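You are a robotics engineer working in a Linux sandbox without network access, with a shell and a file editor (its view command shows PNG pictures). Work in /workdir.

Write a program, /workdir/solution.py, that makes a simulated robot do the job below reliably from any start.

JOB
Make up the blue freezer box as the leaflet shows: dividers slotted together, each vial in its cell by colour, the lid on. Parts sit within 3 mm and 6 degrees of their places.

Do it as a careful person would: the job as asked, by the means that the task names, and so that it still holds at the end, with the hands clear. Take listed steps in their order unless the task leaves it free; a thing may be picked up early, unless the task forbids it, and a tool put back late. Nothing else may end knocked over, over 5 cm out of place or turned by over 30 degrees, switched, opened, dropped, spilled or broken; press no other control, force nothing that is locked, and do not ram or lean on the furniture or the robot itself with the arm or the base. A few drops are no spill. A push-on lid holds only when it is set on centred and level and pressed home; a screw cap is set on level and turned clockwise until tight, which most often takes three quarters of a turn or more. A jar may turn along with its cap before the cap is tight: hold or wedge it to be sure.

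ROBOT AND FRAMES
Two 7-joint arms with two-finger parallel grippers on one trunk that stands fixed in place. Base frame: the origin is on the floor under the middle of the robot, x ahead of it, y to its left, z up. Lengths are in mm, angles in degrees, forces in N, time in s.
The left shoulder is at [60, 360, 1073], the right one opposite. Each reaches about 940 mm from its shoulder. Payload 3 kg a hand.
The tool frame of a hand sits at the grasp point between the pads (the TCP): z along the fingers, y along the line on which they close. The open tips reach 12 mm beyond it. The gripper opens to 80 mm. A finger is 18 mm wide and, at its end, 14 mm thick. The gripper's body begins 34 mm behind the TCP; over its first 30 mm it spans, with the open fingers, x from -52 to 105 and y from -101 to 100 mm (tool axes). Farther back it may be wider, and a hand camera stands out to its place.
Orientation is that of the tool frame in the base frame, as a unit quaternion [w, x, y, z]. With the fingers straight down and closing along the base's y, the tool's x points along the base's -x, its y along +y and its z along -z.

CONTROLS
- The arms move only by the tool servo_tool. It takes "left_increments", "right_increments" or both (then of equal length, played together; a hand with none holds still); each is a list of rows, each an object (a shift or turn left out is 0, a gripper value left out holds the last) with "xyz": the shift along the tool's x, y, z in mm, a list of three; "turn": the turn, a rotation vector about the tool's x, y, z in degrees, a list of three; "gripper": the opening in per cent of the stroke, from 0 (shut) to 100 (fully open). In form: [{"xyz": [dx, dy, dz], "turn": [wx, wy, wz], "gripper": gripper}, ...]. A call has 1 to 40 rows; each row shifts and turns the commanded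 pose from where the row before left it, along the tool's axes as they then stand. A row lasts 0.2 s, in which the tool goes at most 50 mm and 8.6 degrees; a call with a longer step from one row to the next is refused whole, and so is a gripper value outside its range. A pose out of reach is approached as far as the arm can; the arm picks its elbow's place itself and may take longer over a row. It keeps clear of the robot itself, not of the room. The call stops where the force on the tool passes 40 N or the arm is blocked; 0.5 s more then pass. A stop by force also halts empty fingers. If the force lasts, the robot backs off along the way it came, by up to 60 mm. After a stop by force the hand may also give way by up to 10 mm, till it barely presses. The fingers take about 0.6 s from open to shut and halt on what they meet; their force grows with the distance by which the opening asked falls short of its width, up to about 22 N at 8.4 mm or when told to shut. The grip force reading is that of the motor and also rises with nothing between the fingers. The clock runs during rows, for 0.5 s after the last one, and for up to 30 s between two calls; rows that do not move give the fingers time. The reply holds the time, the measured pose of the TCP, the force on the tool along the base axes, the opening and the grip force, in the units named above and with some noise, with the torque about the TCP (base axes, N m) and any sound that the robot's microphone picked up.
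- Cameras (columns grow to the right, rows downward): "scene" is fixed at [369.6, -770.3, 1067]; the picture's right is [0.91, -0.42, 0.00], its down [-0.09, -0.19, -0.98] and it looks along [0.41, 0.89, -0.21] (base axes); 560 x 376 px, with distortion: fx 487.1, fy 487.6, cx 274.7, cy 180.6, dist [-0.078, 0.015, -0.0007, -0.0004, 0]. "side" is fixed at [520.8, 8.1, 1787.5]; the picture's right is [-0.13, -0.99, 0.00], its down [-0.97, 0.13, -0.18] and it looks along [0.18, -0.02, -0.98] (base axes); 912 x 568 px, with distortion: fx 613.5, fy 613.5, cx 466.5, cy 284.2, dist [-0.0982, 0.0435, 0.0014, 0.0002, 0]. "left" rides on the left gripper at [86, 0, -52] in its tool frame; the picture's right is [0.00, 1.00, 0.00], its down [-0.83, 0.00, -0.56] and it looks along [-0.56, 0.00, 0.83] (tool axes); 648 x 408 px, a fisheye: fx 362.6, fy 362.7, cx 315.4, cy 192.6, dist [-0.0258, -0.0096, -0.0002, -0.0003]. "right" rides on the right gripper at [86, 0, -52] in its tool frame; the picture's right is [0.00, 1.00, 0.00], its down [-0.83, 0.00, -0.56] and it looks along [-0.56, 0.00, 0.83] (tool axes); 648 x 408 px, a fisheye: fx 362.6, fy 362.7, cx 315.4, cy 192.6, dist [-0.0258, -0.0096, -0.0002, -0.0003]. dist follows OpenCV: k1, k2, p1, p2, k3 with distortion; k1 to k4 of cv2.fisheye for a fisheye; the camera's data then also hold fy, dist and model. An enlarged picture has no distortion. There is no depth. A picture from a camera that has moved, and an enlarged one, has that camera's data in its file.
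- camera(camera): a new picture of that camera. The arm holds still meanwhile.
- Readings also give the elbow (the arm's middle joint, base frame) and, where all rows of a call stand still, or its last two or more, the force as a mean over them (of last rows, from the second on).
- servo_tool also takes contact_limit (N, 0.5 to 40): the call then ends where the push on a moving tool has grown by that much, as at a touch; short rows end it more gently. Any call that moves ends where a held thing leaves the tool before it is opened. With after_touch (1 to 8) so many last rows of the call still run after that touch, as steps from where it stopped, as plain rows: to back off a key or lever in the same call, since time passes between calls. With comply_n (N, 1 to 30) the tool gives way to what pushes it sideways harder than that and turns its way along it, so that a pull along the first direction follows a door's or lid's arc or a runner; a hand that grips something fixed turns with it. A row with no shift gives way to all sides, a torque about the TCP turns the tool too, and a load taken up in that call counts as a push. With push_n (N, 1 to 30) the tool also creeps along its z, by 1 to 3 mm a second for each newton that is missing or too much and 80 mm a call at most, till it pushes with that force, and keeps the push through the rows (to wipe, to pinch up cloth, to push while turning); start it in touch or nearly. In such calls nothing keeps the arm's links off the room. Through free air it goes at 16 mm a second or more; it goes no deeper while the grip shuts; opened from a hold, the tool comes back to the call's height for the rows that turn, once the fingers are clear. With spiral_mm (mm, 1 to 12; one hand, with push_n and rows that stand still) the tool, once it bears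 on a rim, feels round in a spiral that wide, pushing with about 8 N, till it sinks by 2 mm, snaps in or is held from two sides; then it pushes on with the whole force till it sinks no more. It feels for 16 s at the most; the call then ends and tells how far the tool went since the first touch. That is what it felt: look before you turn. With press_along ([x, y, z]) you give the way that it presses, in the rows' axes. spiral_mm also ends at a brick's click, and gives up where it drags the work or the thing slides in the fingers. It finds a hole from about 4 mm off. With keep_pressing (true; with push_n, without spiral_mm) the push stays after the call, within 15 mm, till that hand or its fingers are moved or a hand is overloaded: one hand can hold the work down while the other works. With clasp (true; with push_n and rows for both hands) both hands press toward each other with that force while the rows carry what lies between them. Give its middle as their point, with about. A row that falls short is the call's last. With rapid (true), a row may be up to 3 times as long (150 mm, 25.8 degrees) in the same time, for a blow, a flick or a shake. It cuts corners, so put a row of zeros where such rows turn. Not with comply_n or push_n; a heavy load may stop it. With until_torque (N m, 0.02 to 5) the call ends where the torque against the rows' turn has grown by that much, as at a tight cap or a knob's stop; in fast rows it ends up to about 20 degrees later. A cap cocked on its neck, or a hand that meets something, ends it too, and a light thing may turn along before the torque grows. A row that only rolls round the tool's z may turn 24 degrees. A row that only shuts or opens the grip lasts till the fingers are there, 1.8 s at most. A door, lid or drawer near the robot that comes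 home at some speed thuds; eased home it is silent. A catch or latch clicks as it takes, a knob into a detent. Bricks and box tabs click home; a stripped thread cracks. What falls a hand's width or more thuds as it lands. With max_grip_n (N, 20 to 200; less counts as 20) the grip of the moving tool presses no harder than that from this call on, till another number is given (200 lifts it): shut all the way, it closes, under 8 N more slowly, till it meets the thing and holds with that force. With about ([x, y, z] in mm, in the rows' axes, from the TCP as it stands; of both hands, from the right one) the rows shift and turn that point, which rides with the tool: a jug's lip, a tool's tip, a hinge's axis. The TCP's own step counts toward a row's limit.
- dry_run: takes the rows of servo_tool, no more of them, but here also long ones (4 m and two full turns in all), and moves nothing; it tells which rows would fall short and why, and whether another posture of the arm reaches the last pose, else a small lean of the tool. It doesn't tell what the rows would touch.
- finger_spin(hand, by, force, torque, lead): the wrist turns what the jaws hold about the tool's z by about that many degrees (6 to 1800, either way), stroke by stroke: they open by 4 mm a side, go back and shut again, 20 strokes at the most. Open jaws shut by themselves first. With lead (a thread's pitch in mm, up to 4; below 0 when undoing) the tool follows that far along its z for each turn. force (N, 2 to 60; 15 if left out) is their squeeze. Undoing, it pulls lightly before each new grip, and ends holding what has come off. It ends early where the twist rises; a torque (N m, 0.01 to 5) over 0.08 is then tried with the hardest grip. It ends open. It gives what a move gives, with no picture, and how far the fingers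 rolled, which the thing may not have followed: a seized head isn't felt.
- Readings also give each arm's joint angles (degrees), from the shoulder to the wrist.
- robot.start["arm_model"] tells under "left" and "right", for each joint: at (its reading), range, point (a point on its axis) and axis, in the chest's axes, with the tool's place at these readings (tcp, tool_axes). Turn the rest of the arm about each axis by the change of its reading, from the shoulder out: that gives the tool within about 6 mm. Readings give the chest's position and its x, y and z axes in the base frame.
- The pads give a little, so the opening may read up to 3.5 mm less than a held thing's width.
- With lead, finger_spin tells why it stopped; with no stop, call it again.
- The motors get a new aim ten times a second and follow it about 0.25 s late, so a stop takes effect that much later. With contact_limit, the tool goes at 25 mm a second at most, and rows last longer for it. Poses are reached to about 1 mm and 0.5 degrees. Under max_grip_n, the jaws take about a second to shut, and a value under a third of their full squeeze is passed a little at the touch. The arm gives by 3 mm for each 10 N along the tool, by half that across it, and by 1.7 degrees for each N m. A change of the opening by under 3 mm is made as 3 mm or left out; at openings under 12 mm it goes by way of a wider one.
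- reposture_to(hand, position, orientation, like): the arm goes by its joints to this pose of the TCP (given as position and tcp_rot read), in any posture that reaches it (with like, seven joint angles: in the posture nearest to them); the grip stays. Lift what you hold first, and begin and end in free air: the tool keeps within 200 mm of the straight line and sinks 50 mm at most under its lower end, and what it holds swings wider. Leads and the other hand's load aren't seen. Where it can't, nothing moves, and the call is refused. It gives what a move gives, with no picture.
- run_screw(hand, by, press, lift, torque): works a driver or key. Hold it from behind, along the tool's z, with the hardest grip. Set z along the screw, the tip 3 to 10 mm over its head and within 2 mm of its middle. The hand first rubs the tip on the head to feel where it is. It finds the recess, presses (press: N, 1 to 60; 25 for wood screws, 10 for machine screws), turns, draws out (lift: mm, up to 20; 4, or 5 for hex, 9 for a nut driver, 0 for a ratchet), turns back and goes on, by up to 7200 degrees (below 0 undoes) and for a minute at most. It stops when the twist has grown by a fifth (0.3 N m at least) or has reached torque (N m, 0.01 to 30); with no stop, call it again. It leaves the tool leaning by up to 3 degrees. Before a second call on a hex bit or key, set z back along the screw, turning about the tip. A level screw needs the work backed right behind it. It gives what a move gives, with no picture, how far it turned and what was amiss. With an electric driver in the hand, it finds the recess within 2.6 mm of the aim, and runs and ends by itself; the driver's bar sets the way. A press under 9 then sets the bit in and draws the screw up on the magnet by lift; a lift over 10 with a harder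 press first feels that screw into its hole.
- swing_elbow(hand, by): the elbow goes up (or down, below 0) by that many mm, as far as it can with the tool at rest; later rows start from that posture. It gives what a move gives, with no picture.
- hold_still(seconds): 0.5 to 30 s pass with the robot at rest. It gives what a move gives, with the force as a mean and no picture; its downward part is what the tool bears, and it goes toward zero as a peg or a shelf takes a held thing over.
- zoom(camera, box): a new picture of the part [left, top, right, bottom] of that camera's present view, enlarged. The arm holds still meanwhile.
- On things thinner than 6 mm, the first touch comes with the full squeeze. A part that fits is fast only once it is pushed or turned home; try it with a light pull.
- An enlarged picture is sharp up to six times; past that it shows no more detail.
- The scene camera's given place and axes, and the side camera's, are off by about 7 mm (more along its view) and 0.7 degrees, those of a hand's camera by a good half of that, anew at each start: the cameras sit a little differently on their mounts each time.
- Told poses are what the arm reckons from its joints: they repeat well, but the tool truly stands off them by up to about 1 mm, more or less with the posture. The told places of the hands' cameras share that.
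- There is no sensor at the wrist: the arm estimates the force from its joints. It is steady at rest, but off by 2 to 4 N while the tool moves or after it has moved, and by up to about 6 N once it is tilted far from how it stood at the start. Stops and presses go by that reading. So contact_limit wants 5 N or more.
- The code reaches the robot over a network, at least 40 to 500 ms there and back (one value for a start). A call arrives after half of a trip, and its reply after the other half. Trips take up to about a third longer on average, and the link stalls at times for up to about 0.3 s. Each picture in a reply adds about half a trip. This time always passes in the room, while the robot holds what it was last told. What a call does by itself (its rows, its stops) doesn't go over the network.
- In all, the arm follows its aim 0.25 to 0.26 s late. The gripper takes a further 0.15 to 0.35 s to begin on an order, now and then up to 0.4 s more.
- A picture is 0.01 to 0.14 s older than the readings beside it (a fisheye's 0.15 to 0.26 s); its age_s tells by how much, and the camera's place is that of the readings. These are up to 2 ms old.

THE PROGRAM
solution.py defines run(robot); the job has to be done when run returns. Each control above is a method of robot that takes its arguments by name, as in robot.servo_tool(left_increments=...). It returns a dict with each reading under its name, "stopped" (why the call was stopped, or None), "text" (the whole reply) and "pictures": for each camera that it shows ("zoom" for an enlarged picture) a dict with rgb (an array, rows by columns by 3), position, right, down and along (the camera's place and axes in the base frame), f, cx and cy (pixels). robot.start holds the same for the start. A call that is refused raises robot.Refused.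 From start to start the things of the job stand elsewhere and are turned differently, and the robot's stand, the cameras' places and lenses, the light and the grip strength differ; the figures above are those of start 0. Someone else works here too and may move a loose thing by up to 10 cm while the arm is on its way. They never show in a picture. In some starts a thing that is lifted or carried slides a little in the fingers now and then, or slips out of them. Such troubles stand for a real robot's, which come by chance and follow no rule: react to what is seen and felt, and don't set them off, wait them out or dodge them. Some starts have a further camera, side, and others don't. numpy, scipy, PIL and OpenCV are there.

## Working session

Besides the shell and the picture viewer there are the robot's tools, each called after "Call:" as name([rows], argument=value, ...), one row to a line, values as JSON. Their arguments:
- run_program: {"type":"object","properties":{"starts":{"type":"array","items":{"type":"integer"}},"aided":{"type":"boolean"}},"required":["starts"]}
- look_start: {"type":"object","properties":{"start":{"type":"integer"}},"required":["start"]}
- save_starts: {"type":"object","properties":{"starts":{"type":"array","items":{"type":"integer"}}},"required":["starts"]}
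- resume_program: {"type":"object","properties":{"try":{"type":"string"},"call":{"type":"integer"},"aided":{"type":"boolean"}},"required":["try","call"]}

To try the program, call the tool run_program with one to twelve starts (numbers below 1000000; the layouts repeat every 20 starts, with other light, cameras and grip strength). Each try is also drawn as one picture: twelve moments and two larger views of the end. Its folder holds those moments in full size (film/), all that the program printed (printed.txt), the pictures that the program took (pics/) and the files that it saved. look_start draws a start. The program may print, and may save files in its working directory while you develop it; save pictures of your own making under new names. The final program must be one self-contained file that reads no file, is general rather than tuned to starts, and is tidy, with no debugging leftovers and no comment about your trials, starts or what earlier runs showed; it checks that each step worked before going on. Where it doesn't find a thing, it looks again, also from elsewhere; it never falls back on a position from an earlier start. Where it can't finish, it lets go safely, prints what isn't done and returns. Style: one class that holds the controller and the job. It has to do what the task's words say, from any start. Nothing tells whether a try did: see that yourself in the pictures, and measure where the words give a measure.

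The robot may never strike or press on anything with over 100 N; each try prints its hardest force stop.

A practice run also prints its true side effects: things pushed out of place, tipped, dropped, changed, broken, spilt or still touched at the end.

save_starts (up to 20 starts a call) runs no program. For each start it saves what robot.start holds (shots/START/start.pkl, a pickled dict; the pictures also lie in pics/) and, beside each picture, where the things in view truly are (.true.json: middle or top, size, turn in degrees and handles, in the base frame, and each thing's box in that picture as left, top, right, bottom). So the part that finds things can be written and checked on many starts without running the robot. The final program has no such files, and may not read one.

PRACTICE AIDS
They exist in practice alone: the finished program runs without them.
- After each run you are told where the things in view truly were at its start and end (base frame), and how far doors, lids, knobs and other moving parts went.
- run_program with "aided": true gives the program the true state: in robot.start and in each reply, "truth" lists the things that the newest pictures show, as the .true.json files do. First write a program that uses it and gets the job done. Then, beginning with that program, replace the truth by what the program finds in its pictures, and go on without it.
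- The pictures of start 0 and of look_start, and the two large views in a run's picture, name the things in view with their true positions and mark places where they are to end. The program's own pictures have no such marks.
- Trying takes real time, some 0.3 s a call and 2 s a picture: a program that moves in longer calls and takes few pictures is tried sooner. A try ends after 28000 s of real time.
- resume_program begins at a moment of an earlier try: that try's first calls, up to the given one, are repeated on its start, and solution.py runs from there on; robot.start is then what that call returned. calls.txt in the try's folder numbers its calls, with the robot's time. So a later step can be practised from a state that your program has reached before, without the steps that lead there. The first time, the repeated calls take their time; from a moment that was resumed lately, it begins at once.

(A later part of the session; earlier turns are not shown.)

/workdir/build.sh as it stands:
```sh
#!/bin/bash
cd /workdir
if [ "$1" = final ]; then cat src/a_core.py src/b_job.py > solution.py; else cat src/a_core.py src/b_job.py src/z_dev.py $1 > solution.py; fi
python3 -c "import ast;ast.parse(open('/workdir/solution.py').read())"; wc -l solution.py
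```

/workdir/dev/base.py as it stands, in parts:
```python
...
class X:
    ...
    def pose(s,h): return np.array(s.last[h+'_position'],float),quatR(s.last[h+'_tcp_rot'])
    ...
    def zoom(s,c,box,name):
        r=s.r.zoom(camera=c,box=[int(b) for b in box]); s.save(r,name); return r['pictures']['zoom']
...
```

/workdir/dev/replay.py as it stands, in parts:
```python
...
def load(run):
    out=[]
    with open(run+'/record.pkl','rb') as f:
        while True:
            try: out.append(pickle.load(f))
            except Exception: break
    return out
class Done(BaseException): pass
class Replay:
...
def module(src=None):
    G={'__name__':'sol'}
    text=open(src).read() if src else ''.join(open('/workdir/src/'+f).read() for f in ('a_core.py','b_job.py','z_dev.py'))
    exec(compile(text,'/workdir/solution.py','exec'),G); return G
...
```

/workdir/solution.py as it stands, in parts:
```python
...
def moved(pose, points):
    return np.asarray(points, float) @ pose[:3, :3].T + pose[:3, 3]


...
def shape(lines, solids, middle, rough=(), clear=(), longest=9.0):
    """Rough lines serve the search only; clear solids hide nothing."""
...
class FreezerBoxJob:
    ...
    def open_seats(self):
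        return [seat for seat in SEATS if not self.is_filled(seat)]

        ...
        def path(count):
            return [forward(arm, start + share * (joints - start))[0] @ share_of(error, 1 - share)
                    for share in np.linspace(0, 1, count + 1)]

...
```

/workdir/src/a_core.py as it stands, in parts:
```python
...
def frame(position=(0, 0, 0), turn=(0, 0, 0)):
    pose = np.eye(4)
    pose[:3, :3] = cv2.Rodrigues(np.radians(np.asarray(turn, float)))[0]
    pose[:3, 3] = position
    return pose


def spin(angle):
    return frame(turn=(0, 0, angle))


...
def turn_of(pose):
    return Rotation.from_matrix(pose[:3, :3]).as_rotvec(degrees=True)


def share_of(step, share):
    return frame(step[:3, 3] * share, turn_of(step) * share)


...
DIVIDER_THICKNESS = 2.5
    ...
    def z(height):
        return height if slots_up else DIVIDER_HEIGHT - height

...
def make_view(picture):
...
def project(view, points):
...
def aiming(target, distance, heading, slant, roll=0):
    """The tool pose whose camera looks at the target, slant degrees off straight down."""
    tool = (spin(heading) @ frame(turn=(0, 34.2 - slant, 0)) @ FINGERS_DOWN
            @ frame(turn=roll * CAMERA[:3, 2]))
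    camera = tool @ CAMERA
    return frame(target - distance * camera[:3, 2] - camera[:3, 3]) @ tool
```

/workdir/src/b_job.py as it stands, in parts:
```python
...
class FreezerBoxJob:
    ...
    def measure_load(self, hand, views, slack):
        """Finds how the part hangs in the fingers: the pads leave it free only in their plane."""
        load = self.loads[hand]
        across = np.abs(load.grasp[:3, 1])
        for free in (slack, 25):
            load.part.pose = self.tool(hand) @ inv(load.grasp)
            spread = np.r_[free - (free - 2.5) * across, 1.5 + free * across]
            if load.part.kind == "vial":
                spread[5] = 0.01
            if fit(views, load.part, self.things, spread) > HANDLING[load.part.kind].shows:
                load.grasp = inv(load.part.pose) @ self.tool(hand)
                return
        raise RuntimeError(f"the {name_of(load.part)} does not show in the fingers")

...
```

```bash
cd /workdir; cat > dev/t43.py <<'EOF'
"""ends of the divider relative to the seat at each lowering step (believed)"""
import sys,io,contextlib,pickle,glob
sys.path.insert(0,'/workdir/dev')
from replay import *
def one(run):
    G=module(run+'/solution.py'); J=G['FreezerBoxJob']; out=[]
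    inv=G['inv']; moved=G['moved']
    servo=J.servo; 
    def servo2(self,hand,goal,step,**lim):
        r=servo(self,hand,goal,step,**lim)
        if hand in self.loads and sys._getframe(1).f_code.co_name=='lower':
            part=self.loads[hand].part
            if part.kind=='vial': raise Done()
            seat=self.box.pose@self.open_seats()[0].pose
            h=part.shape.solids[0,1,0]
            e=moved(inv(seat)@part.pose,[(-h,0,0),(h,0,0)])
            if seat[:3,0]@part.pose[:3,0]<0: e=e[::-1]
            g=moved(inv(seat)@goal@inv(self.loads[hand].grasp),[(0,0,0)])[0]
            out.append((G['_LOG'].calls,part.kind,len(self.open_seats()),e,g,bool(r),np.array(self.readings[hand+'_wrist_force'])))
        return r
    J.servo=servo2
    try:
        with contextlib.redirect_stdout(io.StringIO()): G['run'](Replay(run))
    except Done: pass
    return out
for run in sys.argv[1:]:
    pickle.dump(one(run),open('/tmp/ends_'+os.path.basename(run)+'.pkl','wb'))
EOF
(python3 dev/t43.py runs/021_start23 runs/021_start3 runs/021_start63 runs/021_start43 runs/021_start24 runs/021_start28 runs/019_start3 runs/019_start63 runs/019_start11 &  python3 dev/t43.py runs/021_start30 runs/021_start33 runs/021_start36 runs/021_start38 runs/021_start39 runs/021_start48 runs/019_start83 runs/019_start81 runs/019_start86; wait); ls /tmp/ends_* | wc -l
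```

```text
Still running in the background as job /tmp/bash_jobs.1000/18bdc2d9f3a9 (pid 8955).
```

```bash
cd /workdir; cat /tmp/bash_jobs.1000/18bdc2d9f3a9/std*; cat > dev/t44.py <<'EOF'
import pickle,glob,numpy as np
np.set_printoptions(precision=1,suppress=True,linewidth=200)
for f in sorted(glob.glob('/tmp/ends_*.pkl')):
    d=pickle.load(open(f,'rb')); print(f[10:-4],end=': ')
    i=0; s=''
    while i<len(d):
        c,k,n,e,g,st,F=d[i]
        if k=='short divider' and abs(g[2]-31)<0.4 and i+1<len(d):
            nx=d[i+1]
            stall=st or (nx[5] and nx[3][:,2].mean()>20)
            s+=f"\n   {c} seat{n} y({e[0,1]:+.1f},{e[1,1]:+.1f}) x{e[:,0].mean():+.1f} z({e[0,2]:.1f},{e[1,2]:.1f}) "+(f"STALL y({nx[3][0,1]:+.1f},{nx[3][1,1]:+.1f}) x{nx[3][:,0].mean():+.1f} z{nx[3][:,2].mean():.1f}" if stall else "")
        i+=1
    print(s)
EOF
python3 dev/t44.py
```

```text
18
019_start11: 
   160 seat12 y(+0.2,+0.2) x+0.0 z(31.5,31.3) 
   193 seat11 y(-0.1,-0.0) x-0.0 z(30.7,30.7) 
   226 seat10 y(+0.3,+0.6) x+0.0 z(31.2,31.2) 
   263 seat9 y(+0.0,-0.1) x+0.3 z(31.6,31.5) STALL y(-0.8,-0.9) x+0.2 z29.4
   276 seat9 y(+1.2,+1.1) x-0.7 z(29.6,29.9) STALL y(+0.7,+0.6) x+0.3 z27.6
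   289 seat9 y(-0.6,-0.5) x-0.0 z(30.8,30.8) STALL y(-0.5,-0.4) x-0.2 z29.5
   302 seat9 y(+0.0,+0.2) x-0.4 z(30.5,30.1) 
019_start3: 
   226 seat12 y(-0.0,-0.1) x-0.1 z(31.2,31.0) 
   261 seat11 y(+0.2,+0.3) x+0.1 z(30.4,30.5) 
   297 seat10 y(-0.3,-0.1) x-0.1 z(30.6,30.6) STALL y(-0.2,-0.0) x-0.2 z27.5
   310 seat10 y(+0.1,-0.2) x+0.2 z(30.6,30.8) STALL y(+0.4,+0.1) x-0.6 z27.8
   323 seat10 y(-0.1,+0.0) x-0.6 z(30.3,30.2) STALL y(-0.8,-0.7) x+0.2 z29.0
   336 seat10 y(+0.7,+0.5) x+0.6 z(29.3,29.1) STALL y(-0.4,-0.3) x-0.3 z28.1
   349 seat10 y(+1.5,+1.3) x+0.1 z(30.4,30.4) 
   363 seat10 y(-1.2,-0.8) x+0.1 z(31.4,31.5) STALL y(-1.9,-1.9) x+0.0 z28.6
   399 seat10 y(+0.0,-0.1) x+0.1 z(30.3,30.2) 
   432 seat9 y(+0.2,+0.5) x+0.3 z(31.6,31.5) 
019_start63: 
   224 seat12 y(+0.2,+0.4) x-0.9 z(31.7,31.7) 
   259 seat11 y(+0.4,+0.3) x+0.6 z(30.6,30.8) 
   295 seat10 y(-0.2,+0.1) x-0.0 z(31.2,31.4) STALL y(-0.6,-0.3) x-0.3 z26.9
   308 seat10 y(+1.0,+0.8) x-1.0 z(31.0,30.6) STALL y(+0.6,+0.4) x-0.5 z27.2
   321 seat10 y(+0.1,+0.1) x-0.3 z(30.2,30.3) STALL y(-0.5,-0.3) x-0.7 z27.0
   334 seat10 y(+0.9,+0.6) x-0.4 z(30.3,29.8) STALL y(-0.6,-1.0) x-0.8 z27.1
   347 seat10 y(+2.1,+2.1) x-0.2 z(30.5,30.2) STALL y(+0.9,+0.9) x+0.1 z27.3
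   360 seat10 y(-1.2,-0.6) x-0.2 z(29.9,29.7) STALL y(-1.8,-1.6) x+0.6 z28.8
   398 seat10 y(+0.8,+0.4) x+0.3 z(29.9,29.8) STALL y(+0.3,-0.1) x-0.8 z27.1
   411 seat10 y(-0.2,-0.0) x-0.6 z(30.8,30.5) STALL y(-0.0,+0.2) x-0.7 z27.3
   424 seat10 y(-0.2,-0.2) x+0.1 z(30.7,30.7) STALL y(-1.3,-1.3) x-0.6 z27.5
   437 seat10 y(-0.3,-0.3) x+0.0 z(30.3,30.1) STALL y(-1.0,-1.0) x-0.6 z27.3
   450 seat10 y(+1.8,+1.5) x-0.3 z(29.8,29.8) 
   483 seat9 y(+1.0,+0.9) x-0.1 z(30.2,30.3) STALL y(+0.2,+0.1) x-0.1 z27.1
   496 seat9 y(+0.6,+0.8) x-0.4 z(31.4,31.2) 
019_start81: 
   161 seat12 y(-0.1,+0.1) x+0.1 z(30.8,30.8) 
   196 seat11 y(+0.2,+0.4) x+0.4 z(31.1,31.5) 
   230 seat10 y(-0.4,-0.0) x+0.3 z(30.6,31.0) STALL y(-0.6,-0.2) x+0.3 z27.3
   243 seat10 y(+0.6,+0.6) x-0.0 z(30.5,30.3) 
   276 seat9 y(+0.2,+0.1) x+0.6 z(31.2,31.1) 
019_start83: 
   224 seat12 y(+1.0,+0.8) x-0.2 z(30.9,30.9) 
   259 seat11 y(+0.2,-0.1) x+0.1 z(31.3,31.6) 
   295 seat10 y(+0.2,+0.2) x-0.5 z(30.7,30.8) 
   332 seat9 y(+0.3,+0.4) x+0.5 z(29.8,30.1) 
019_start86: 
   161 seat12 y(+0.2,+0.1) x-0.6 z(31.2,31.2) 
   196 seat11 y(-0.3,-0.1) x+0.4 z(30.9,31.1) 
   230 seat10 y(-0.8,-0.6) x-0.0 z(30.8,30.6) 
   263 seat9 y(-0.0,+0.0) x+0.4 z(30.8,31.0) 
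021_start23: 
   186 seat12 y(+0.8,+0.9) x-0.3 z(30.2,30.3) STALL y(-0.6,-0.4) x-0.5 z27.9
   205 seat12 y(+0.7,+0.4) x+0.5 z(32.1,32.1) 
   229 seat12 y(-1.2,-1.0) x+0.1 z(29.9,30.0) STALL y(-1.2,-1.1) x-0.1 z29.5
   253 seat12 y(+0.3,+0.4) x-0.2 z(30.1,30.0) STALL y(-0.7,-0.6) x+0.1 z29.2
   297 seat12 y(-0.2,-0.1) x-0.4 z(29.7,29.5) STALL y(+0.0,+0.1) x-0.0 z27.8
   316 seat12 y(+0.5,+0.5) x+0.2 z(30.5,30.8) STALL y(+0.1,+0.1) x-0.2 z27.9
   335 seat12 y(-0.2,-0.3) x-0.8 z(31.2,30.7) STALL y(-1.0,-1.1) x-0.4 z28.3
   354 seat12 y(-0.4,-0.6) x-0.5 z(30.7,30.3) 
   395 seat12 y(+0.1,+0.1) x-0.1 z(30.1,30.0) STALL y(+0.1,-0.3) x-0.0 z28.2
   414 seat12 y(+0.8,+1.0) x+0.3 z(30.1,30.1) STALL y(+0.5,+0.7) x-0.3 z29.2
   433 seat12 y(-0.2,+0.0) x-0.1 z(31.4,31.4) STALL y(-1.0,-0.6) x-0.1 z27.6
   452 seat12 y(-0.3,-0.3) x-0.0 z(30.4,30.1) 
   493 seat12 y(+0.3,+0.7) x-0.6 z(29.7,29.0) STALL y(-0.2,-0.2) x-0.8 z28.0
   512 seat12 y(+0.3,+0.2) x-0.5 z(30.3,30.0) STALL y(+0.1,-0.1) x-0.3 z27.7
   531 seat12 y(-0.3,-0.0) x-0.7 z(31.0,30.3) STALL y(-1.4,-1.1) x+0.0 z29.7
   555 seat12 y(+0.9,+1.0) x-0.7 z(30.3,29.8) 
   620 seat12 y(-0.7,-0.5) x-0.5 z(31.4,31.3) 
   657 seat11 y(+0.1,-0.2) x+0.3 z(31.7,31.6) STALL y(-0.5,-0.6) x-0.4 z29.0
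   676 seat11 y(+1.5,+1.6) x-0.5 z(30.5,30.6) STALL y(+0.9,+0.9) x+0.2 z29.5
   701 seat11 y(-0.8,-0.6) x-0.4 z(30.1,29.9) 
   741 seat10 y(+0.2,+0.0) x-0.3 z(31.0,30.8) STALL y(-0.4,-0.6) x-0.2 z28.1
   760 seat10 y(+0.6,+0.4) x-0.3 z(30.7,30.3) STALL y(+0.2,+0.3) x-0.5 z27.8
   779 seat10 y(-1.1,-1.0) x-0.4 z(30.0,29.6) STALL y(-0.8,-0.9) x-0.2 z29.3
   841 seat9 y(+0.4,+0.2) x+0.1 z(31.6,31.5) 
021_start24: 
   164 seat12 y(+0.0,-0.1) x-0.1 z(30.8,30.8) 
   197 seat11 y(-0.0,-0.2) x+0.3 z(31.2,31.2) STALL y(-0.3,-0.5) x-0.2 z27.3
   233 seat10 y(+0.3,+0.0) x+1.3 z(31.1,31.5) 
   266 seat9 y(-0.0,+0.1) x-0.3 z(30.7,30.4) STALL y(-0.2,-0.1) x-0.1 z28.8
   283 seat9 y(+1.4,+1.6) x+0.5 z(30.8,30.8) 
021_start28: 
   163 seat12 y(-0.1,-0.1) x-0.1 z(30.9,30.9) 
   196 seat11 y(-0.2,-0.1) x-0.5 z(32.1,31.9) 
   230 seat10 y(-0.0,+0.2) x+0.1 z(30.4,30.5) 
   263 seat9 y(+0.2,-0.1) x-0.1 z(30.8,30.7) 
021_start3: 
   226 seat12 y(+0.4,+0.2) x-0.1 z(31.0,31.1) STALL y(-0.3,-0.5) x-0.6 z27.9
   265 seat11 y(+0.2,+0.1) x+0.0 z(31.0,31.0) STALL y(+0.3,+0.1) x-0.4 z28.6
   284 seat11 y(+0.5,+0.8) x-0.2 z(30.9,30.8) STALL y(+0.0,+0.3) x-0.5 z28.1
   303 seat11 y(-0.7,-0.8) x+0.1 z(30.2,30.4) STALL y(-0.7,-0.6) x+0.4 z28.0
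   343 seat10 y(-0.1,-0.0) x-0.2 z(30.1,30.5) 
   376 seat9 y(-0.1,+0.1) x-1.0 z(32.7,32.4) 
021_start30: 
   160 seat12 y(+0.1,-0.0) x+0.0 z(31.8,31.7) 
   193 seat11 y(-0.7,-0.7) x+0.3 z(31.5,31.7) STALL y(-0.8,-0.6) x+0.3 z29.3
   210 seat11 y(+0.4,+0.7) x+0.3 z(30.7,30.5) 
   244 seat10 y(+0.1,-0.1) x-0.2 z(30.8,31.0) 
   277 seat9 y(+0.0,-0.0) x-0.4 z(31.1,31.2) 
021_start33: 
   163 seat12 y(-0.3,-0.4) x+0.4 z(31.5,31.8) 
   196 seat11 y(-0.2,-0.1) x-0.5 z(31.2,31.0) 
   230 seat10 y(+0.9,+0.7) x-0.1 z(31.7,31.5) STALL y(+0.8,+0.6) x+0.2 z28.9
   267 seat9 y(+0.1,+0.1) x-0.3 z(31.6,31.6) STALL y(-0.2,-0.2) x-0.5 z27.2
021_start36: 
   159 seat12 y(+0.4,+0.6) x+0.0 z(31.5,31.6) 
   192 seat11 y(+0.1,+0.0) x+0.2 z(31.0,31.3) 
   226 seat10 y(-0.3,-0.5) x+0.5 z(30.2,30.2) 
   259 seat9 y(-0.3,+0.0) x-0.1 z(31.6,31.5) 
021_start38: 
   160 seat12 y(-0.4,-0.4) x+0.6 z(30.1,30.2) STALL y(-0.6,-0.6) x+0.7 z27.4
   197 seat11 y(-0.1,-0.3) x+0.3 z(31.9,31.5) 
   231 seat10 y(+0.1,+0.3) x-0.3 z(32.6,32.4) 
   264 seat9 y(-0.2,-0.1) x+0.2 z(31.7,31.6) STALL y(-0.1,+0.0) x+0.1 z29.0
   283 seat9 y(+0.9,+0.5) x-0.3 z(30.6,30.2) 
021_start39: 
   160 seat12 y(+0.2,+0.5) x+0.3 z(31.3,31.3) 
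   193 seat11 y(-0.2,+0.2) x-0.1 z(31.4,31.2) 
   226 seat10 y(+0.3,+0.0) x+0.2 z(31.3,31.4) 
   284 seat9 y(+0.2,+0.1) x-0.2 z(31.5,31.6) STALL y(-0.0,-0.1) x+0.1 z27.1
021_start43: 
   228 seat12 y(+0.3,+0.2) x+0.1 z(30.5,30.4) 
   267 seat11 y(+0.1,-0.2) x-0.2 z(31.5,31.7) 
   303 seat10 y(+0.3,+0.2) x-0.7 z(30.2,30.2) STALL y(-0.2,-0.4) x-0.4 z27.9
   340 seat9 y(+0.2,-0.0) x+0.4 z(31.8,32.1) 
021_start48: 
   160 seat12 y(+0.3,+0.2) x+0.0 z(30.4,30.6) 
   193 seat11 y(-0.1,-0.2) x-0.3 z(31.0,30.6) STALL y(-0.4,-0.6) x-0.6 z27.5
   230 seat10 y(+0.5,+0.2) x+0.1 z(30.4,30.7) 
   263 seat9 y(-0.7,-0.7) x+0.0 z(31.0,30.9) STALL y(-0.9,-0.9) x+0.1 z29.0
021_start63: 
   228 seat12 y(-0.8,-0.6) x-0.0 z(30.7,30.8) 
   267 seat11 y(-0.3,-0.6) x+0.5 z(30.9,31.0) 
   303 seat10 y(+0.5,+0.3) x-0.0 z(29.8,29.6) STALL y(-0.5,-0.6) x+0.0 z27.1
   339 seat9 y(-0.1,-0.4) x+0.0 z(31.0,31.1) 
```

```bash
cd /workdir; sed -n 186,192p runs/021_start23/calls.txt | cut -c1-150; cat > dev/probe.py <<'EOF'


def run(robot):
    def tool(r):
        w, x, y, z = r["left_tcp_rot"]
        return frame(r["left_position"], Rotation.from_quat([x, y, z, w]).as_rotvec(degrees=True))
    S = SimpleNamespace(aim=tool(robot.start), r=robot.start)
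    base = S.aim.copy(); base[:3, 3] = (796.9, -61.3, 801.0)
    c = frame((818.5, -61.8, 762))
    def pose(z, y=0, x=0, t=0):
        return frame((x, y, z)) @ c @ spin(t) @ inv(c) @ base
    def go(path, **lim):
        rows = []
        for goal in path:
            s = inv(S.aim) @ goal; S.aim = goal
            rows.append({"xyz": s[:3, 3].tolist(), "turn": turn_of(s).tolist()})
        S.r = robot.servo_tool(left_increments=rows, **lim)
        if S.r["stopped"] or "push_n" in lim or "comply_n" in lim:
            S.aim = tool(S.r)
        return S.r["stopped"]
    def where():
        p = np.array(S.r["left_position"]) - base[:3, 3]
        return f"({p[0]:+.1f},{p[1]:+.1f},{p[2]:.1f})"
    def deep():
        return S.r["left_position"][2] - 801 < 24.5
    def up(y=0, x=0):
        go([pose(34, y, x)] * 2); go([pose(31, y, x)])
    for x in (0, 0.8, -0.8):
        for y in (-1, -0.5, 0, 0.5, 1, 1.5, 2):
            up(y, x); a = where()
            go([pose(z, y, x) for z in (29, 27, 25, 23)], contact_limit=10)
            print("A", x, y, a, where(), "PASS" if deep() else "stall", S.r["left_wrist_force"])
    for y in (-0.5, 0, 0.5, 1, 0, 0.5):
        up(y)
        go([pose(30 - 0.5 * k, y + (0.8, 0.8, -0.8, -0.8)[k % 4]) for k in range(14)], contact_limit=10)
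        print("B dither", y, where(), "PASS" if deep() else "stall")
    for y in (-0.5, 0, 0.5, 1, 0, 0.5):
        up(y)
        go([pose(30 - 0.5 * k, y, 0, (1.2, 1.2, -1.2, -1.2)[k % 4]) for k in range(14)], contact_limit=10)
        print("B twist", y, where(), "PASS" if deep() else "stall")
    for y in (-0.5, 0, 0.5, -0.5):
        up(y)
        go([pose(z, y) for z in (29, 27, 25, 23)], contact_limit=10)
        a = where()
        if not deep():
            go([S.aim] * 3, push_n=6, spiral_mm=3, press_along=(-S.aim[2, :3]).tolist())
            print("C", y, a, where(), S.r["text"][:0], S.r["stopped"])
EOF
cat src/a_core.py dev/probe.py > solution.py
```

```text
186 278.4 s servo_tool
187 280.0 s servo_tool
188 281.3 s hold_still
189 282.4 s servo_tool
190 283.4 s servo_tool
191 284.5 s servo_tool
192 285.6 s servo_tool
```

Call:
resume_program(try="021_start23", call=188, aided=true)

```text
start 23: the program ran to its end; ended at 455 s after 113 calls; force stops 0; side effects: cb short0 is still touched; picture: runs/022_start23/film.png
truly, at the start (base frame, mm): long divider middle [815.0, 204.0, 770.0], turned -74.0 degrees; long divider middle [852.0, 214.0, 770.0], turned -74.0 degrees; short divider middle [724.0, 224.0, 770.0], turned -74.0 degrees; short divider middle [748.0, 138.0, 770.0], turned -74.0 degrees; short divider middle [762.0, 235.0, 770.0], turned -74.0 degrees; short divider middle [787.0, 149.0, 770.0], turned -74.0 degrees; red vial middle [732.0, -220.0, 781.0], turned -90.0 degrees; yellow vial middle [732.0, -260.0, 781.0], turned -90.0 degrees; purple vial middle [732.0, -300.0, 781.0], turned -90.0 degrees; green vial middle [689.0, -350.0, 771.0], turned 121.0 degrees; purple vial middle [730.0, -180.0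, 771.0], turned -129.0 degrees; red vial middle [770.0, -280.0, 781.0], turned -90.0 degrees; yellow vial middle [752.0, -374.0, 771.0], turned 96.0 degrees; box lid middle [850.0, -280.0, 783.0], turned -90.0 degrees; divider board middle [784.0, 195.0, 751.0], turned -74.0 degrees; freezer box middle [818.0, -50.0, 775.0], turned -90.0 degrees
truly, at the end (base frame, mm): long divider middle [829.0, -49.0, 782.0], turned -90.0 degrees; long divider middle [807.0, -50.0, 782.0], turned -89.0 degrees; short divider middle [821.0, -61.0, 809.0], turned 2.0 degrees; short divider middle [748.0, 138.0, 770.0], turned -74.0 degrees; short divider middle [762.0, 235.0, 770.0], turned -74.0 degrees; short divider middle [787.0, 149.0, 770.0], turned -74.0 degrees; red vial middle [732.0, -220.0, 781.0], turned -90.0 degrees; yellow vial middle [732.0, -260.0, 781.0], turned -90.0 degrees; purple vial middle [732.0, -300.0, 781.0], turned -90.0 degrees; green vial middle [689.0, -350.0, 771.0], turned 121.0 degrees; purple vial middle [730.0, -180.0, 771.0], turned -129.0 degrees; red vial middle [770.0, -280.0, 781.0], turned -90.0 degrees; yellow vial middle [752.0, -374.0, 771.0], turned 96.0 degrees; box lid middle [850.0, -280.0, 783.0], turned -90.0 degrees; freezer box middle [818.0, -50.0, 775.0], turned -90.0 degrees; chill block middle [818.0, -50.0, 754.0], turned -90.0 degrees
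A 0 -1 (+0.5,-0.6,30.4) (-0.5,-0.6,28.2) stall [-0.5, 1.2, -1.9]
A 0 -0.5 (+0.4,+0.0,30.9) (-0.2,-0.9,27.8) stall [-5.0, 3.5, 5.6]
A 0 0 (+0.8,-0.6,31.4) (+0.5,-1.2,29.7) stall [-0.7, 2.2, -1.0]
A 0 0.5 (-0.1,+1.1,31.2) (-0.4,+0.7,27.7) stall [-3.2, 0.7, 5.7]
A 0 1 (-0.3,+0.9,30.8) (-0.6,+1.0,27.6) stall [-4.1, 0.2, 5.1]
A 0 1.5 (-0.4,+1.3,30.7) (-0.5,+0.8,27.7) stall [-2.1, 0.1, 5.7]
A 0 2 (-0.6,+1.7,30.6) (-0.7,+1.2,27.9) stall [0.3, -1.6, 4.8]
A 0.8 -1 (+0.0,+0.3,30.9) (-0.7,-0.3,27.5) stall [-3.2, 4.2, 5.9]
A 0.8 -0.5 (+0.3,+0.5,30.9) (-0.5,-0.4,27.8) stall [0.6, 2.2, 5.5]
A 0.8 0 (-0.3,+0.7,30.9) (-0.4,+0.1,27.5) stall [-2.9, 3.5, 5.8]
A 0.8 0.5 (-0.9,+1.1,31.0) (-0.8,+0.6,27.6) stall [-2.0, 2.9, 5.0]
A 0.8 1 (-1.0,+1.2,31.9) (-1.1,+0.6,27.8) stall [-1.0, 3.9, 4.4]
A 0.8 1.5 (-0.8,+1.1,31.1) (-1.3,+1.3,27.6) stall [0.7, 0.1, 4.2]
A 0.8 2 (-1.3,+2.1,32.1) (-1.5,+1.6,27.6) stall [0.7, 2.3, 3.9]
A -0.8 -1 (-3.0,-0.4,32.0) (-1.9,-0.7,27.8) stall [2.0, 2.5, 2.9]
A -0.8 -0.5 (-3.2,-0.4,31.8) (-3.1,-0.7,30.4) stall [-0.3, 2.6, 6.8]
A -0.8 0 (-3.5,+0.3,32.0) (-3.4,-0.6,30.5) stall [0.5, 2.3, -0.6]
A -0.8 0.5 (-0.8,+0.3,30.5) (-1.2,+0.3,27.6) stall [0.6, 2.3, 4.4]
A -0.8 1 (-1.5,+0.9,31.2) (-1.3,+0.4,27.4) stall [-2.3, 2.0, 5.1]
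A -0.8 1.5 (-1.4,+1.2,30.9) (-1.5,+1.0,27.5) stall [0.3, 0.3, 5.1]
A -0.8 2 (-1.7,+1.6,31.3) (-1.5,+0.9,27.6) stall [-0.2, 0.9, 5.7]
B dither -0.5 (-0.8,-1.2,29.2) stall
B dither 0 (-1.0,-0.1,27.7) stall
B dither 0.5 (-1.2,+0.4,27.6) stall
B dither 1 (-0.8,+0.6,27.5) stall
B dither 0 (-0.9,-0.6,27.6) stall
B dither 0.5 (-1.0,+0.2,27.7) stall
B twist -0.5 (-0.5,-0.8,26.9) stall
B twist 0 (-0.8,-0.8,28.0) stall
B twist 0.5 (-1.2,-0.8,27.5) stall
B twist 1 (-1.0,-0.2,27.9) stall
B twist 0 (-0.8,-0.6,27.4) stall
B twist 0.5 (-0.2,-0.1,28.4) stall
C -0.5 (-0.6,-0.8,28.9) (-5.6,+0.1,25.2)  stopped in row 3 (left hand): it sank and bears again, or is held from two sides; the commanded pose is now the measured one
C 0 (+1.0,-0.3,25.3) (+0.8,-2.1,19.2)  stopped in row 3 (left hand): it sank and bears again, or is held from two sides; the commanded pose is now the measured one
```

```bash
cd /workdir; cat > dev/probe.py <<'EOF'


def run(robot):
    def tool(r, hand="left"):
        w, x, y, z = r[hand + "_tcp_rot"]
        return frame(r[hand + "_position"], Rotation.from_quat([x, y, z, w]).as_rotvec(degrees=True))
    def truth(tag):
        t = robot.zoom(camera="right", box=[200, 100, 450, 300])["truth"]
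        print(tag, [(k["name"][:5], k["centre"], k["yaw"], k["tilt"]) for k in t if abs(k["centre"][1] + 50) < 40 and k["centre"][0] > 780])
    def to(goal):
        aim = tool(robot.hold_still(seconds=0.5), "right")
        way = inv(aim) @ goal; n = 1 + int(max(norm(way[:3, 3]) / 20, norm(turn_of(way)) / 6))
        path = [aim @ share_of(way, k / n) for k in range(n + 1)]
        r = robot.servo_tool(right_increments=[{"xyz": s[:3, 3].tolist(), "turn": turn_of(s).tolist()} for s in (inv(a) @ b for a, b in zip(path, path[1:]))])
        print(r["right_position"], r["stopped"])
    print(tool(robot.start).round(3))
    def shots(tag):
        robot.hold_still(seconds=0.5)
        p = robot.camera(camera="right")["pictures"]["right"]; v = make_view(p)
        cv2.imwrite(f"{tag}_all.png", p["rgb"][..., ::-1])
        for k, x in enumerate((818 - 31, 818 + 31)):
            c = project(v, np.array([x, -61.5, 791])); h = 36
            z = robot.zoom(camera="right", box=[int(c[0] - h), int(c[1] - h), int(c[0] + h), int(c[1] + h)])["pictures"]["zoom"]
            cv2.imwrite(f"{tag}_r{k}.png", z["rgb"][..., ::-1])
    to(aiming(np.array([818, -61.5, 791.0]), 240, 60, 55))
    shots("stall"); truth("stall")
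    r = robot.servo_tool(left_increments=[{"gripper": 16}, {}, {}])
    truth("open"); shots("open")
EOF
cat src/a_core.py dev/probe.py > solution.py
```

```text
(no output)
```

Call:
resume_program(try="021_start23", call=188, aided=true)

```text
start 23: the program ran to its end; ended at 290 s after 13 calls; force stops 1, the hardest at 40 N; side effects: none; picture: runs/023_start23/film.png
truly, at the start (base frame, mm): long divider middle [815.0, 204.0, 770.0], turned -74.0 degrees; long divider middle [852.0, 214.0, 770.0], turned -74.0 degrees; short divider middle [724.0, 224.0, 770.0], turned -74.0 degrees; short divider middle [748.0, 138.0, 770.0], turned -74.0 degrees; short divider middle [762.0, 235.0, 770.0], turned -74.0 degrees; short divider middle [787.0, 149.0, 770.0], turned -74.0 degrees; red vial middle [732.0, -220.0, 781.0], turned -90.0 degrees; yellow vial middle [732.0, -260.0, 781.0], turned -90.0 degrees; purple vial middle [732.0, -300.0, 781.0], turned -90.0 degrees; green vial middle [689.0, -350.0, 771.0], turned 121.0 degrees; purple vial middle [730.0, -180.0, 771.0], turned -129.0 degrees; red vial middle [770.0, -280.0, 781.0], turned -90.0 degrees; yellow vial middle [752.0, -374.0, 771.0], turned 96.0 degrees; box lid middle [850.0, -280.0, 783.0], turned -90.0 degrees; divider board middle [784.0, 195.0, 751.0], turned -74.0 degrees; freezer box middle [818.0, -50.0, 775.0], turned -90.0 degrees
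truly, at the end (base frame, mm): long divider middle [832.0, -48.0, 782.0], turned -91.0 degrees; long divider middle [809.0, -48.0, 782.0], turned -91.0 degrees; short divider middle [819.0, -55.0, 809.0], turned 2.0 degrees; short divider middle [748.0, 138.0, 770.0], turned -74.0 degrees; short divider middle [762.0, 235.0, 770.0], turned -74.0 degrees; short divider middle [787.0, 149.0, 770.0], turned -74.0 degrees; red vial middle [732.0, -220.0, 781.0], turned -90.0 degrees; yellow vial middle [732.0, -260.0, 781.0], turned -90.0 degrees; purple vial middle [732.0, -300.0, 781.0], turned -90.0 degrees; green vial middle [689.0, -350.0, 771.0], turned 121.0 degrees; purple vial middle [730.0, -180.0, 771.0], turned -129.0 degrees; red vial middle [770.0, -280.0, 781.0], turned -90.0 degrees; yellow vial middle [752.0, -374.0, 771.0], turned 96.0 degrees; box lid middle [850.0, -280.0, 783.0], turned -90.0 degrees; freezer box middle [820.0, -48.0, 775.0], turned -91.0 degrees; chill block middle [820.0, -48.0, 754.0], turned -91.0 degrees
[[-8.730e-01 -3.300e-02  4.860e-01  7.968e+02]
 [-3.200e-02  9.990e-01  1.000e-02 -6.160e+01]
 [-4.860e-01 -7.000e-03 -8.740e-01  8.291e+02]
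 [ 0.000e+00  0.000e+00  0.000e+00  1.000e+00]]
[772.5, -177.0, 925.4] stopped in row 6 (right hand): the force on the tool passed its limit at 40 N (the readings are from after the stop); the commanded pose is now the measured one
stall [('long ', [832.0, -48.0, 782.0], -91.0, 2), ('long ', [809.0, -48.0, 782.0], -91.0, 2), ('short', [820.0, -56.0, 809.0], 2.0, 3), ('freez', [821.0, -48.0, 775.0], -91.0, 0), ('chill', [820.0, -48.0, 754.0], -91.0, 0)]
open [('long ', [832.0, -48.0, 782.0], -91.0, 2), ('long ', [809.0, -48.0, 782.0], -91.0, 1), ('short', [819.0, -55.0, 809.0], 2.0, 6), ('freez', [820.0, -48.0, 775.0], -91.0, 0), ('chill', [820.0, -48.0, 754.0], -91.0, 0)]
```

```bash
cd /workdir; cat > dev/t45.py <<'EOF'
import sys,re,glob
sys.path.insert(0,'/workdir/dev')
from replay import load
import numpy as np
from scipy.spatial.transform import Rotation as R
for run in sys.argv[1:]:
    rec=[r for r in load(run) if r[0]!='refused']; log=open(run+'/log.txt').read(); s=''
    for m in re.finditer(r'\[(\d+)\] fit measure_load  (\w+) divider n=2 q=(\S+) at \[(.*?)\] yaw (\S+) lean (\S+)',log):
        c=int(m[1]); p=np.array(m[4].split(),float)
        if not 795<p[2]<815: continue
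        k=c
        while 'left_tcp_rot' not in rec[k][2]: k-=1
        r=rec[k][2]; hand=min(('left','right'),key=lambda h:r[h+'_grip_width'])
        w,x,y,z=r[hand+'_tcp_rot']; M=R.from_quat([x,y,z,w]).as_matrix(); ty=np.degrees(np.arctan2(M[1,1],M[0,1]))
        t=[t for t in rec[c][2]['truth'] if t['name'].startswith(m[2]) and t['centre'][2]>815]
        f=lambda a:(a+45)%90-45
        s+=f" {m[2][0]}{c}:{f(float(m[5])):+.1f}/{f(ty):+.1f}/{f(t[0]['yaw']) if t else 99:+.0f}"
    print(run[5:],s)
EOF
python3 dev/t45.py runs/021_start{23,3,63,43,24,28,38,48} runs/019_start{3,63}
```

```text
021_start23  l113:+0.0/+0.0/+0 l145:+0.1/+0.0/+0 s180:-0.1/+1.8/+2 s199:-0.3/+1.8/+2 s219:-0.1/+2.0/+2 s223:+0.0/+2.0/+2 s247:+0.0/+2.0/+2 s291:+0.0/+2.0/+2 s310:-0.2/+1.8/+2 s329:-0.2/+1.8/+2 s348:-0.2/+1.9/+2 s389:+0.0/+2.1/+2 s408:+0.1/+2.1/+2 s427:+0.2/+2.2/+2 s446:-0.5/+1.6/+2 s487:+0.3/+2.1/+2 s506:-0.1/+1.8/+2 s525:+0.2/+2.1/+2 s549:+0.2/+2.0/+2 s614:+0.3/-0.2/+0 s651:-0.1/+1.8/+2 s670:+0.1/+1.9/+2 s695:+1.5/+1.9/+2 s735:+0.2/+2.0/+2 s754:+0.3/+2.3/+2 s773:+0.4/+2.3/+2 s835:-0.1/-0.0/+0
021_start3  l149:+0.5/+0.2/+0 l157:+0.2/-0.1/+0 l189:+0.2/-0.3/+0 s220:-0.5/+0.4/+0 s259:-0.1/+0.7/+1 s278:+0.4/+1.2/+1 s297:+0.1/+0.9/+1 s337:+0.1/+0.3/+0 s370:+0.6/-0.5/-1
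021_start63  l155:-0.1/+0.2/+0 l183:-0.1/+0.0/+0 l191:+0.0/+0.4/+0 s222:+0.0/-0.0/+0 s261:-0.5/-0.1/+0 s297:+0.1/-0.8/+0 s333:-0.3/-0.1/+0
021_start43  l147:-0.1/+0.0/+0 l155:-0.2/+0.2/+0 l183:+0.2/+0.1/+0 l191:+0.2/+0.0/+0 s222:+0.6/+0.8/+1 s261:-0.2/+0.3/+0 s297:+0.2/+0.7/+1 s334:+0.4/+0.5/+1
021_start24  l89:+0.3/+0.2/+0 l97:-0.1/-0.3/+0 l128:-0.1/-0.3/+0 s158:-0.2/-0.6/-1 s191:-0.4/-0.6/-1 s227:-0.5/-0.5/-1 s260:+0.1/-0.1/+0 s277:+0.2/+0.0/+0
021_start28  l93:+0.2/-0.1/+0 l126:+0.0/+0.1/+0 s157:-0.2/+0.4/+0 s190:+0.0/+0.1/+0 s224:-0.6/-0.7/-1 s257:-0.3/-0.3/+0
021_start38  l93:+0.2/+0.1/+0 l123:+0.2/+0.1/+0 s154:+0.2/+0.2/+0 s191:+0.1/-0.1/+0 s225:+0.3/+0.1/+0 s258:+0.1/-0.3/+0 s277:+0.0/-0.2/+0
021_start48  l93:+0.0/-0.2/+0 l123:+0.0/-0.3/+0 s154:+0.2/+0.1/+0 s187:-0.1/-0.6/-1 s224:-0.1/-0.5/+0 s257:+0.2/-0.2/+0
019_start3  l149:+0.2/+0.1/+0 l157:+0.4/+0.1/+0 l189:+0.3/-0.2/+0 s220:+0.2/+0.0/+0 s255:+0.0/+0.1/+0 s291:+1.2/+0.4/+0 s304:+0.2/-0.6/+0 s317:+0.2/-0.5/-1 s330:+0.6/-0.5/-1 s343:+0.0/-0.8/-1 s357:+0.2/-0.5/-1 s393:-0.3/-1.0/-1 s426:+0.1/+0.3/+0
019_start63  l155:-0.4/+0.0/+0 l187:-0.3/-0.1/+0 s218:-0.1/-0.0/+0 s253:-0.2/-0.0/+0 s289:+0.6/-0.1/+0 s302:-0.1/-1.1/-1 s315:-0.3/-1.1/-1 s328:-0.6/-1.2/-1 s341:-0.2/-0.6/-1 s354:+0.1/-0.7/-1 s392:-0.5/-1.3/-1 s405:+0.2/-0.8/-1 s418:-0.2/-1.2/-1 s431:-0.1/-1.2/-1 s444:-0.5/-1.3/-1 s477:-0.3/-0.4/+0 s490:-0.6/-0.5/+0
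```

```bash
cd /workdir; OLD=1 QUIET=1 COLS=2 python3 dev/replay.py 021_start23 175 181 measure_load; grep "measure_load" runs/021_start23/log.txt | sed -n 5,9p | cut -c1-170
```

```text
   [141] fit measure_load  long divider n=2 q=0.86 at [805.06 -52.55 818.21] yaw -90.1 lean 0.2 d [ 1.32 -0.33  1.51] [ 0.09 -0.02 -0.08]
   [145] fit measure_load  long divider n=2 q=0.89 at [805.19 -51.7  801.15] yaw -89.9 lean 0.1 d [-0.62  0.07 -0.35] [-0.26  0.07  0.19]
   [172] fit measure_load  short divider n=2 q=0.89 at [816.25 -64.65 828.54] yaw -1.8 lean 0.8 d [-1.93 -1.52  3.07] [ 0.06 -1.03 -1.8 ]
   [176] fit measure_load  short divider n=2 q=0.85 at [817.3  -62.31 825.46] yaw -0.1 lean 0.3 d [-0.26  0.22 -0.22] [ 0.15 -0.12 -0.17]
   [180] fit measure_load  short divider n=2 q=0.84 at [817.46 -63.16 810.24] yaw -0.1 lean 0.3 d [ 0.16 -0.19 -0.1 ] [-0.18  0.09  0.03]
```

View /tmp/m.png

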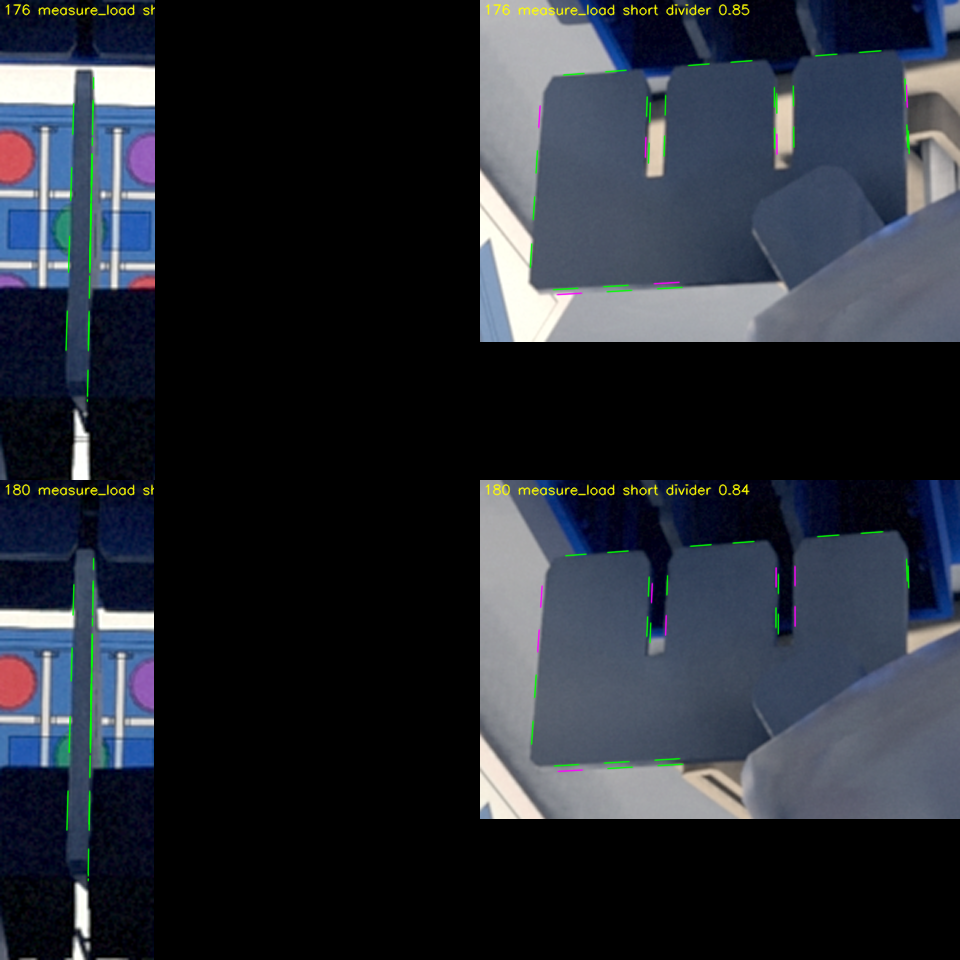

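```bash
cd /workdir; python3 - <<'EOF'
p='src/b_job.py'; s=open(p).read()
s=s.replace('''        across = np.abs(load.grasp[:3, 1])
        for free in (slack, 25):
            load.part.pose = self.tool(hand) @ inv(load.grasp)
            spread = np.r_[free - (free - 2.5) * across, 1.5 + free * across]
''','''        across = np.abs(load.grasp[:3, 1])
        sway = 0.05 if load.width == DIVIDER_THICKNESS else 1.5
        for free in (slack, 25):
            load.part.pose = self.tool(hand) @ inv(load.grasp)
            spread = np.r_[free - (free - 2.5) * across, sway + free * across]
''')
open(p,'w').write(s)
EOF
./build.sh; python3 dev/replay.py 021_start23 100 225 | grep "measure_load\|DIVERGED" | cut -c1-170
```

```text
1994 solution.py
   [109] fit measure_load  long divider n=2 q=0.79 at [826.66 -50.1  816.09] yaw -90.1 lean 0.6 d [-0.33 -1.28 -0.37] [-0.   0.6  0. ]
   [113] fit measure_load  long divider n=2 q=0.83 at [828.93 -51.66 802.09] yaw -90.0 lean 0.3 d [-0.3   0.08 -0.16] [ 0.    0.05 -0.  ]
   [141] fit measure_load  long divider n=2 q=0.86 at [805.09 -52.42 818.17] yaw -90.0 lean 0.1 d [ 1.22 -0.25  1.47] [ 0.    0.03 -0.  ]
   [145] fit measure_load  long divider n=2 q=0.88 at [805.15 -51.86 801.22] yaw -90.0 lean 0.1 d [-0.39 -0.14 -0.25] [-0.   -0.06  0.  ]
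   [172] fit measure_load  short divider n=2 q=0.85 at [816.43 -63.63 828.14] yaw -0.0 lean 0.2 d [-1.38 -0.48  2.68] [-0.   -0.33 -0.  ]
DIVERGED at 174 servo_tool recorded hold_still
```

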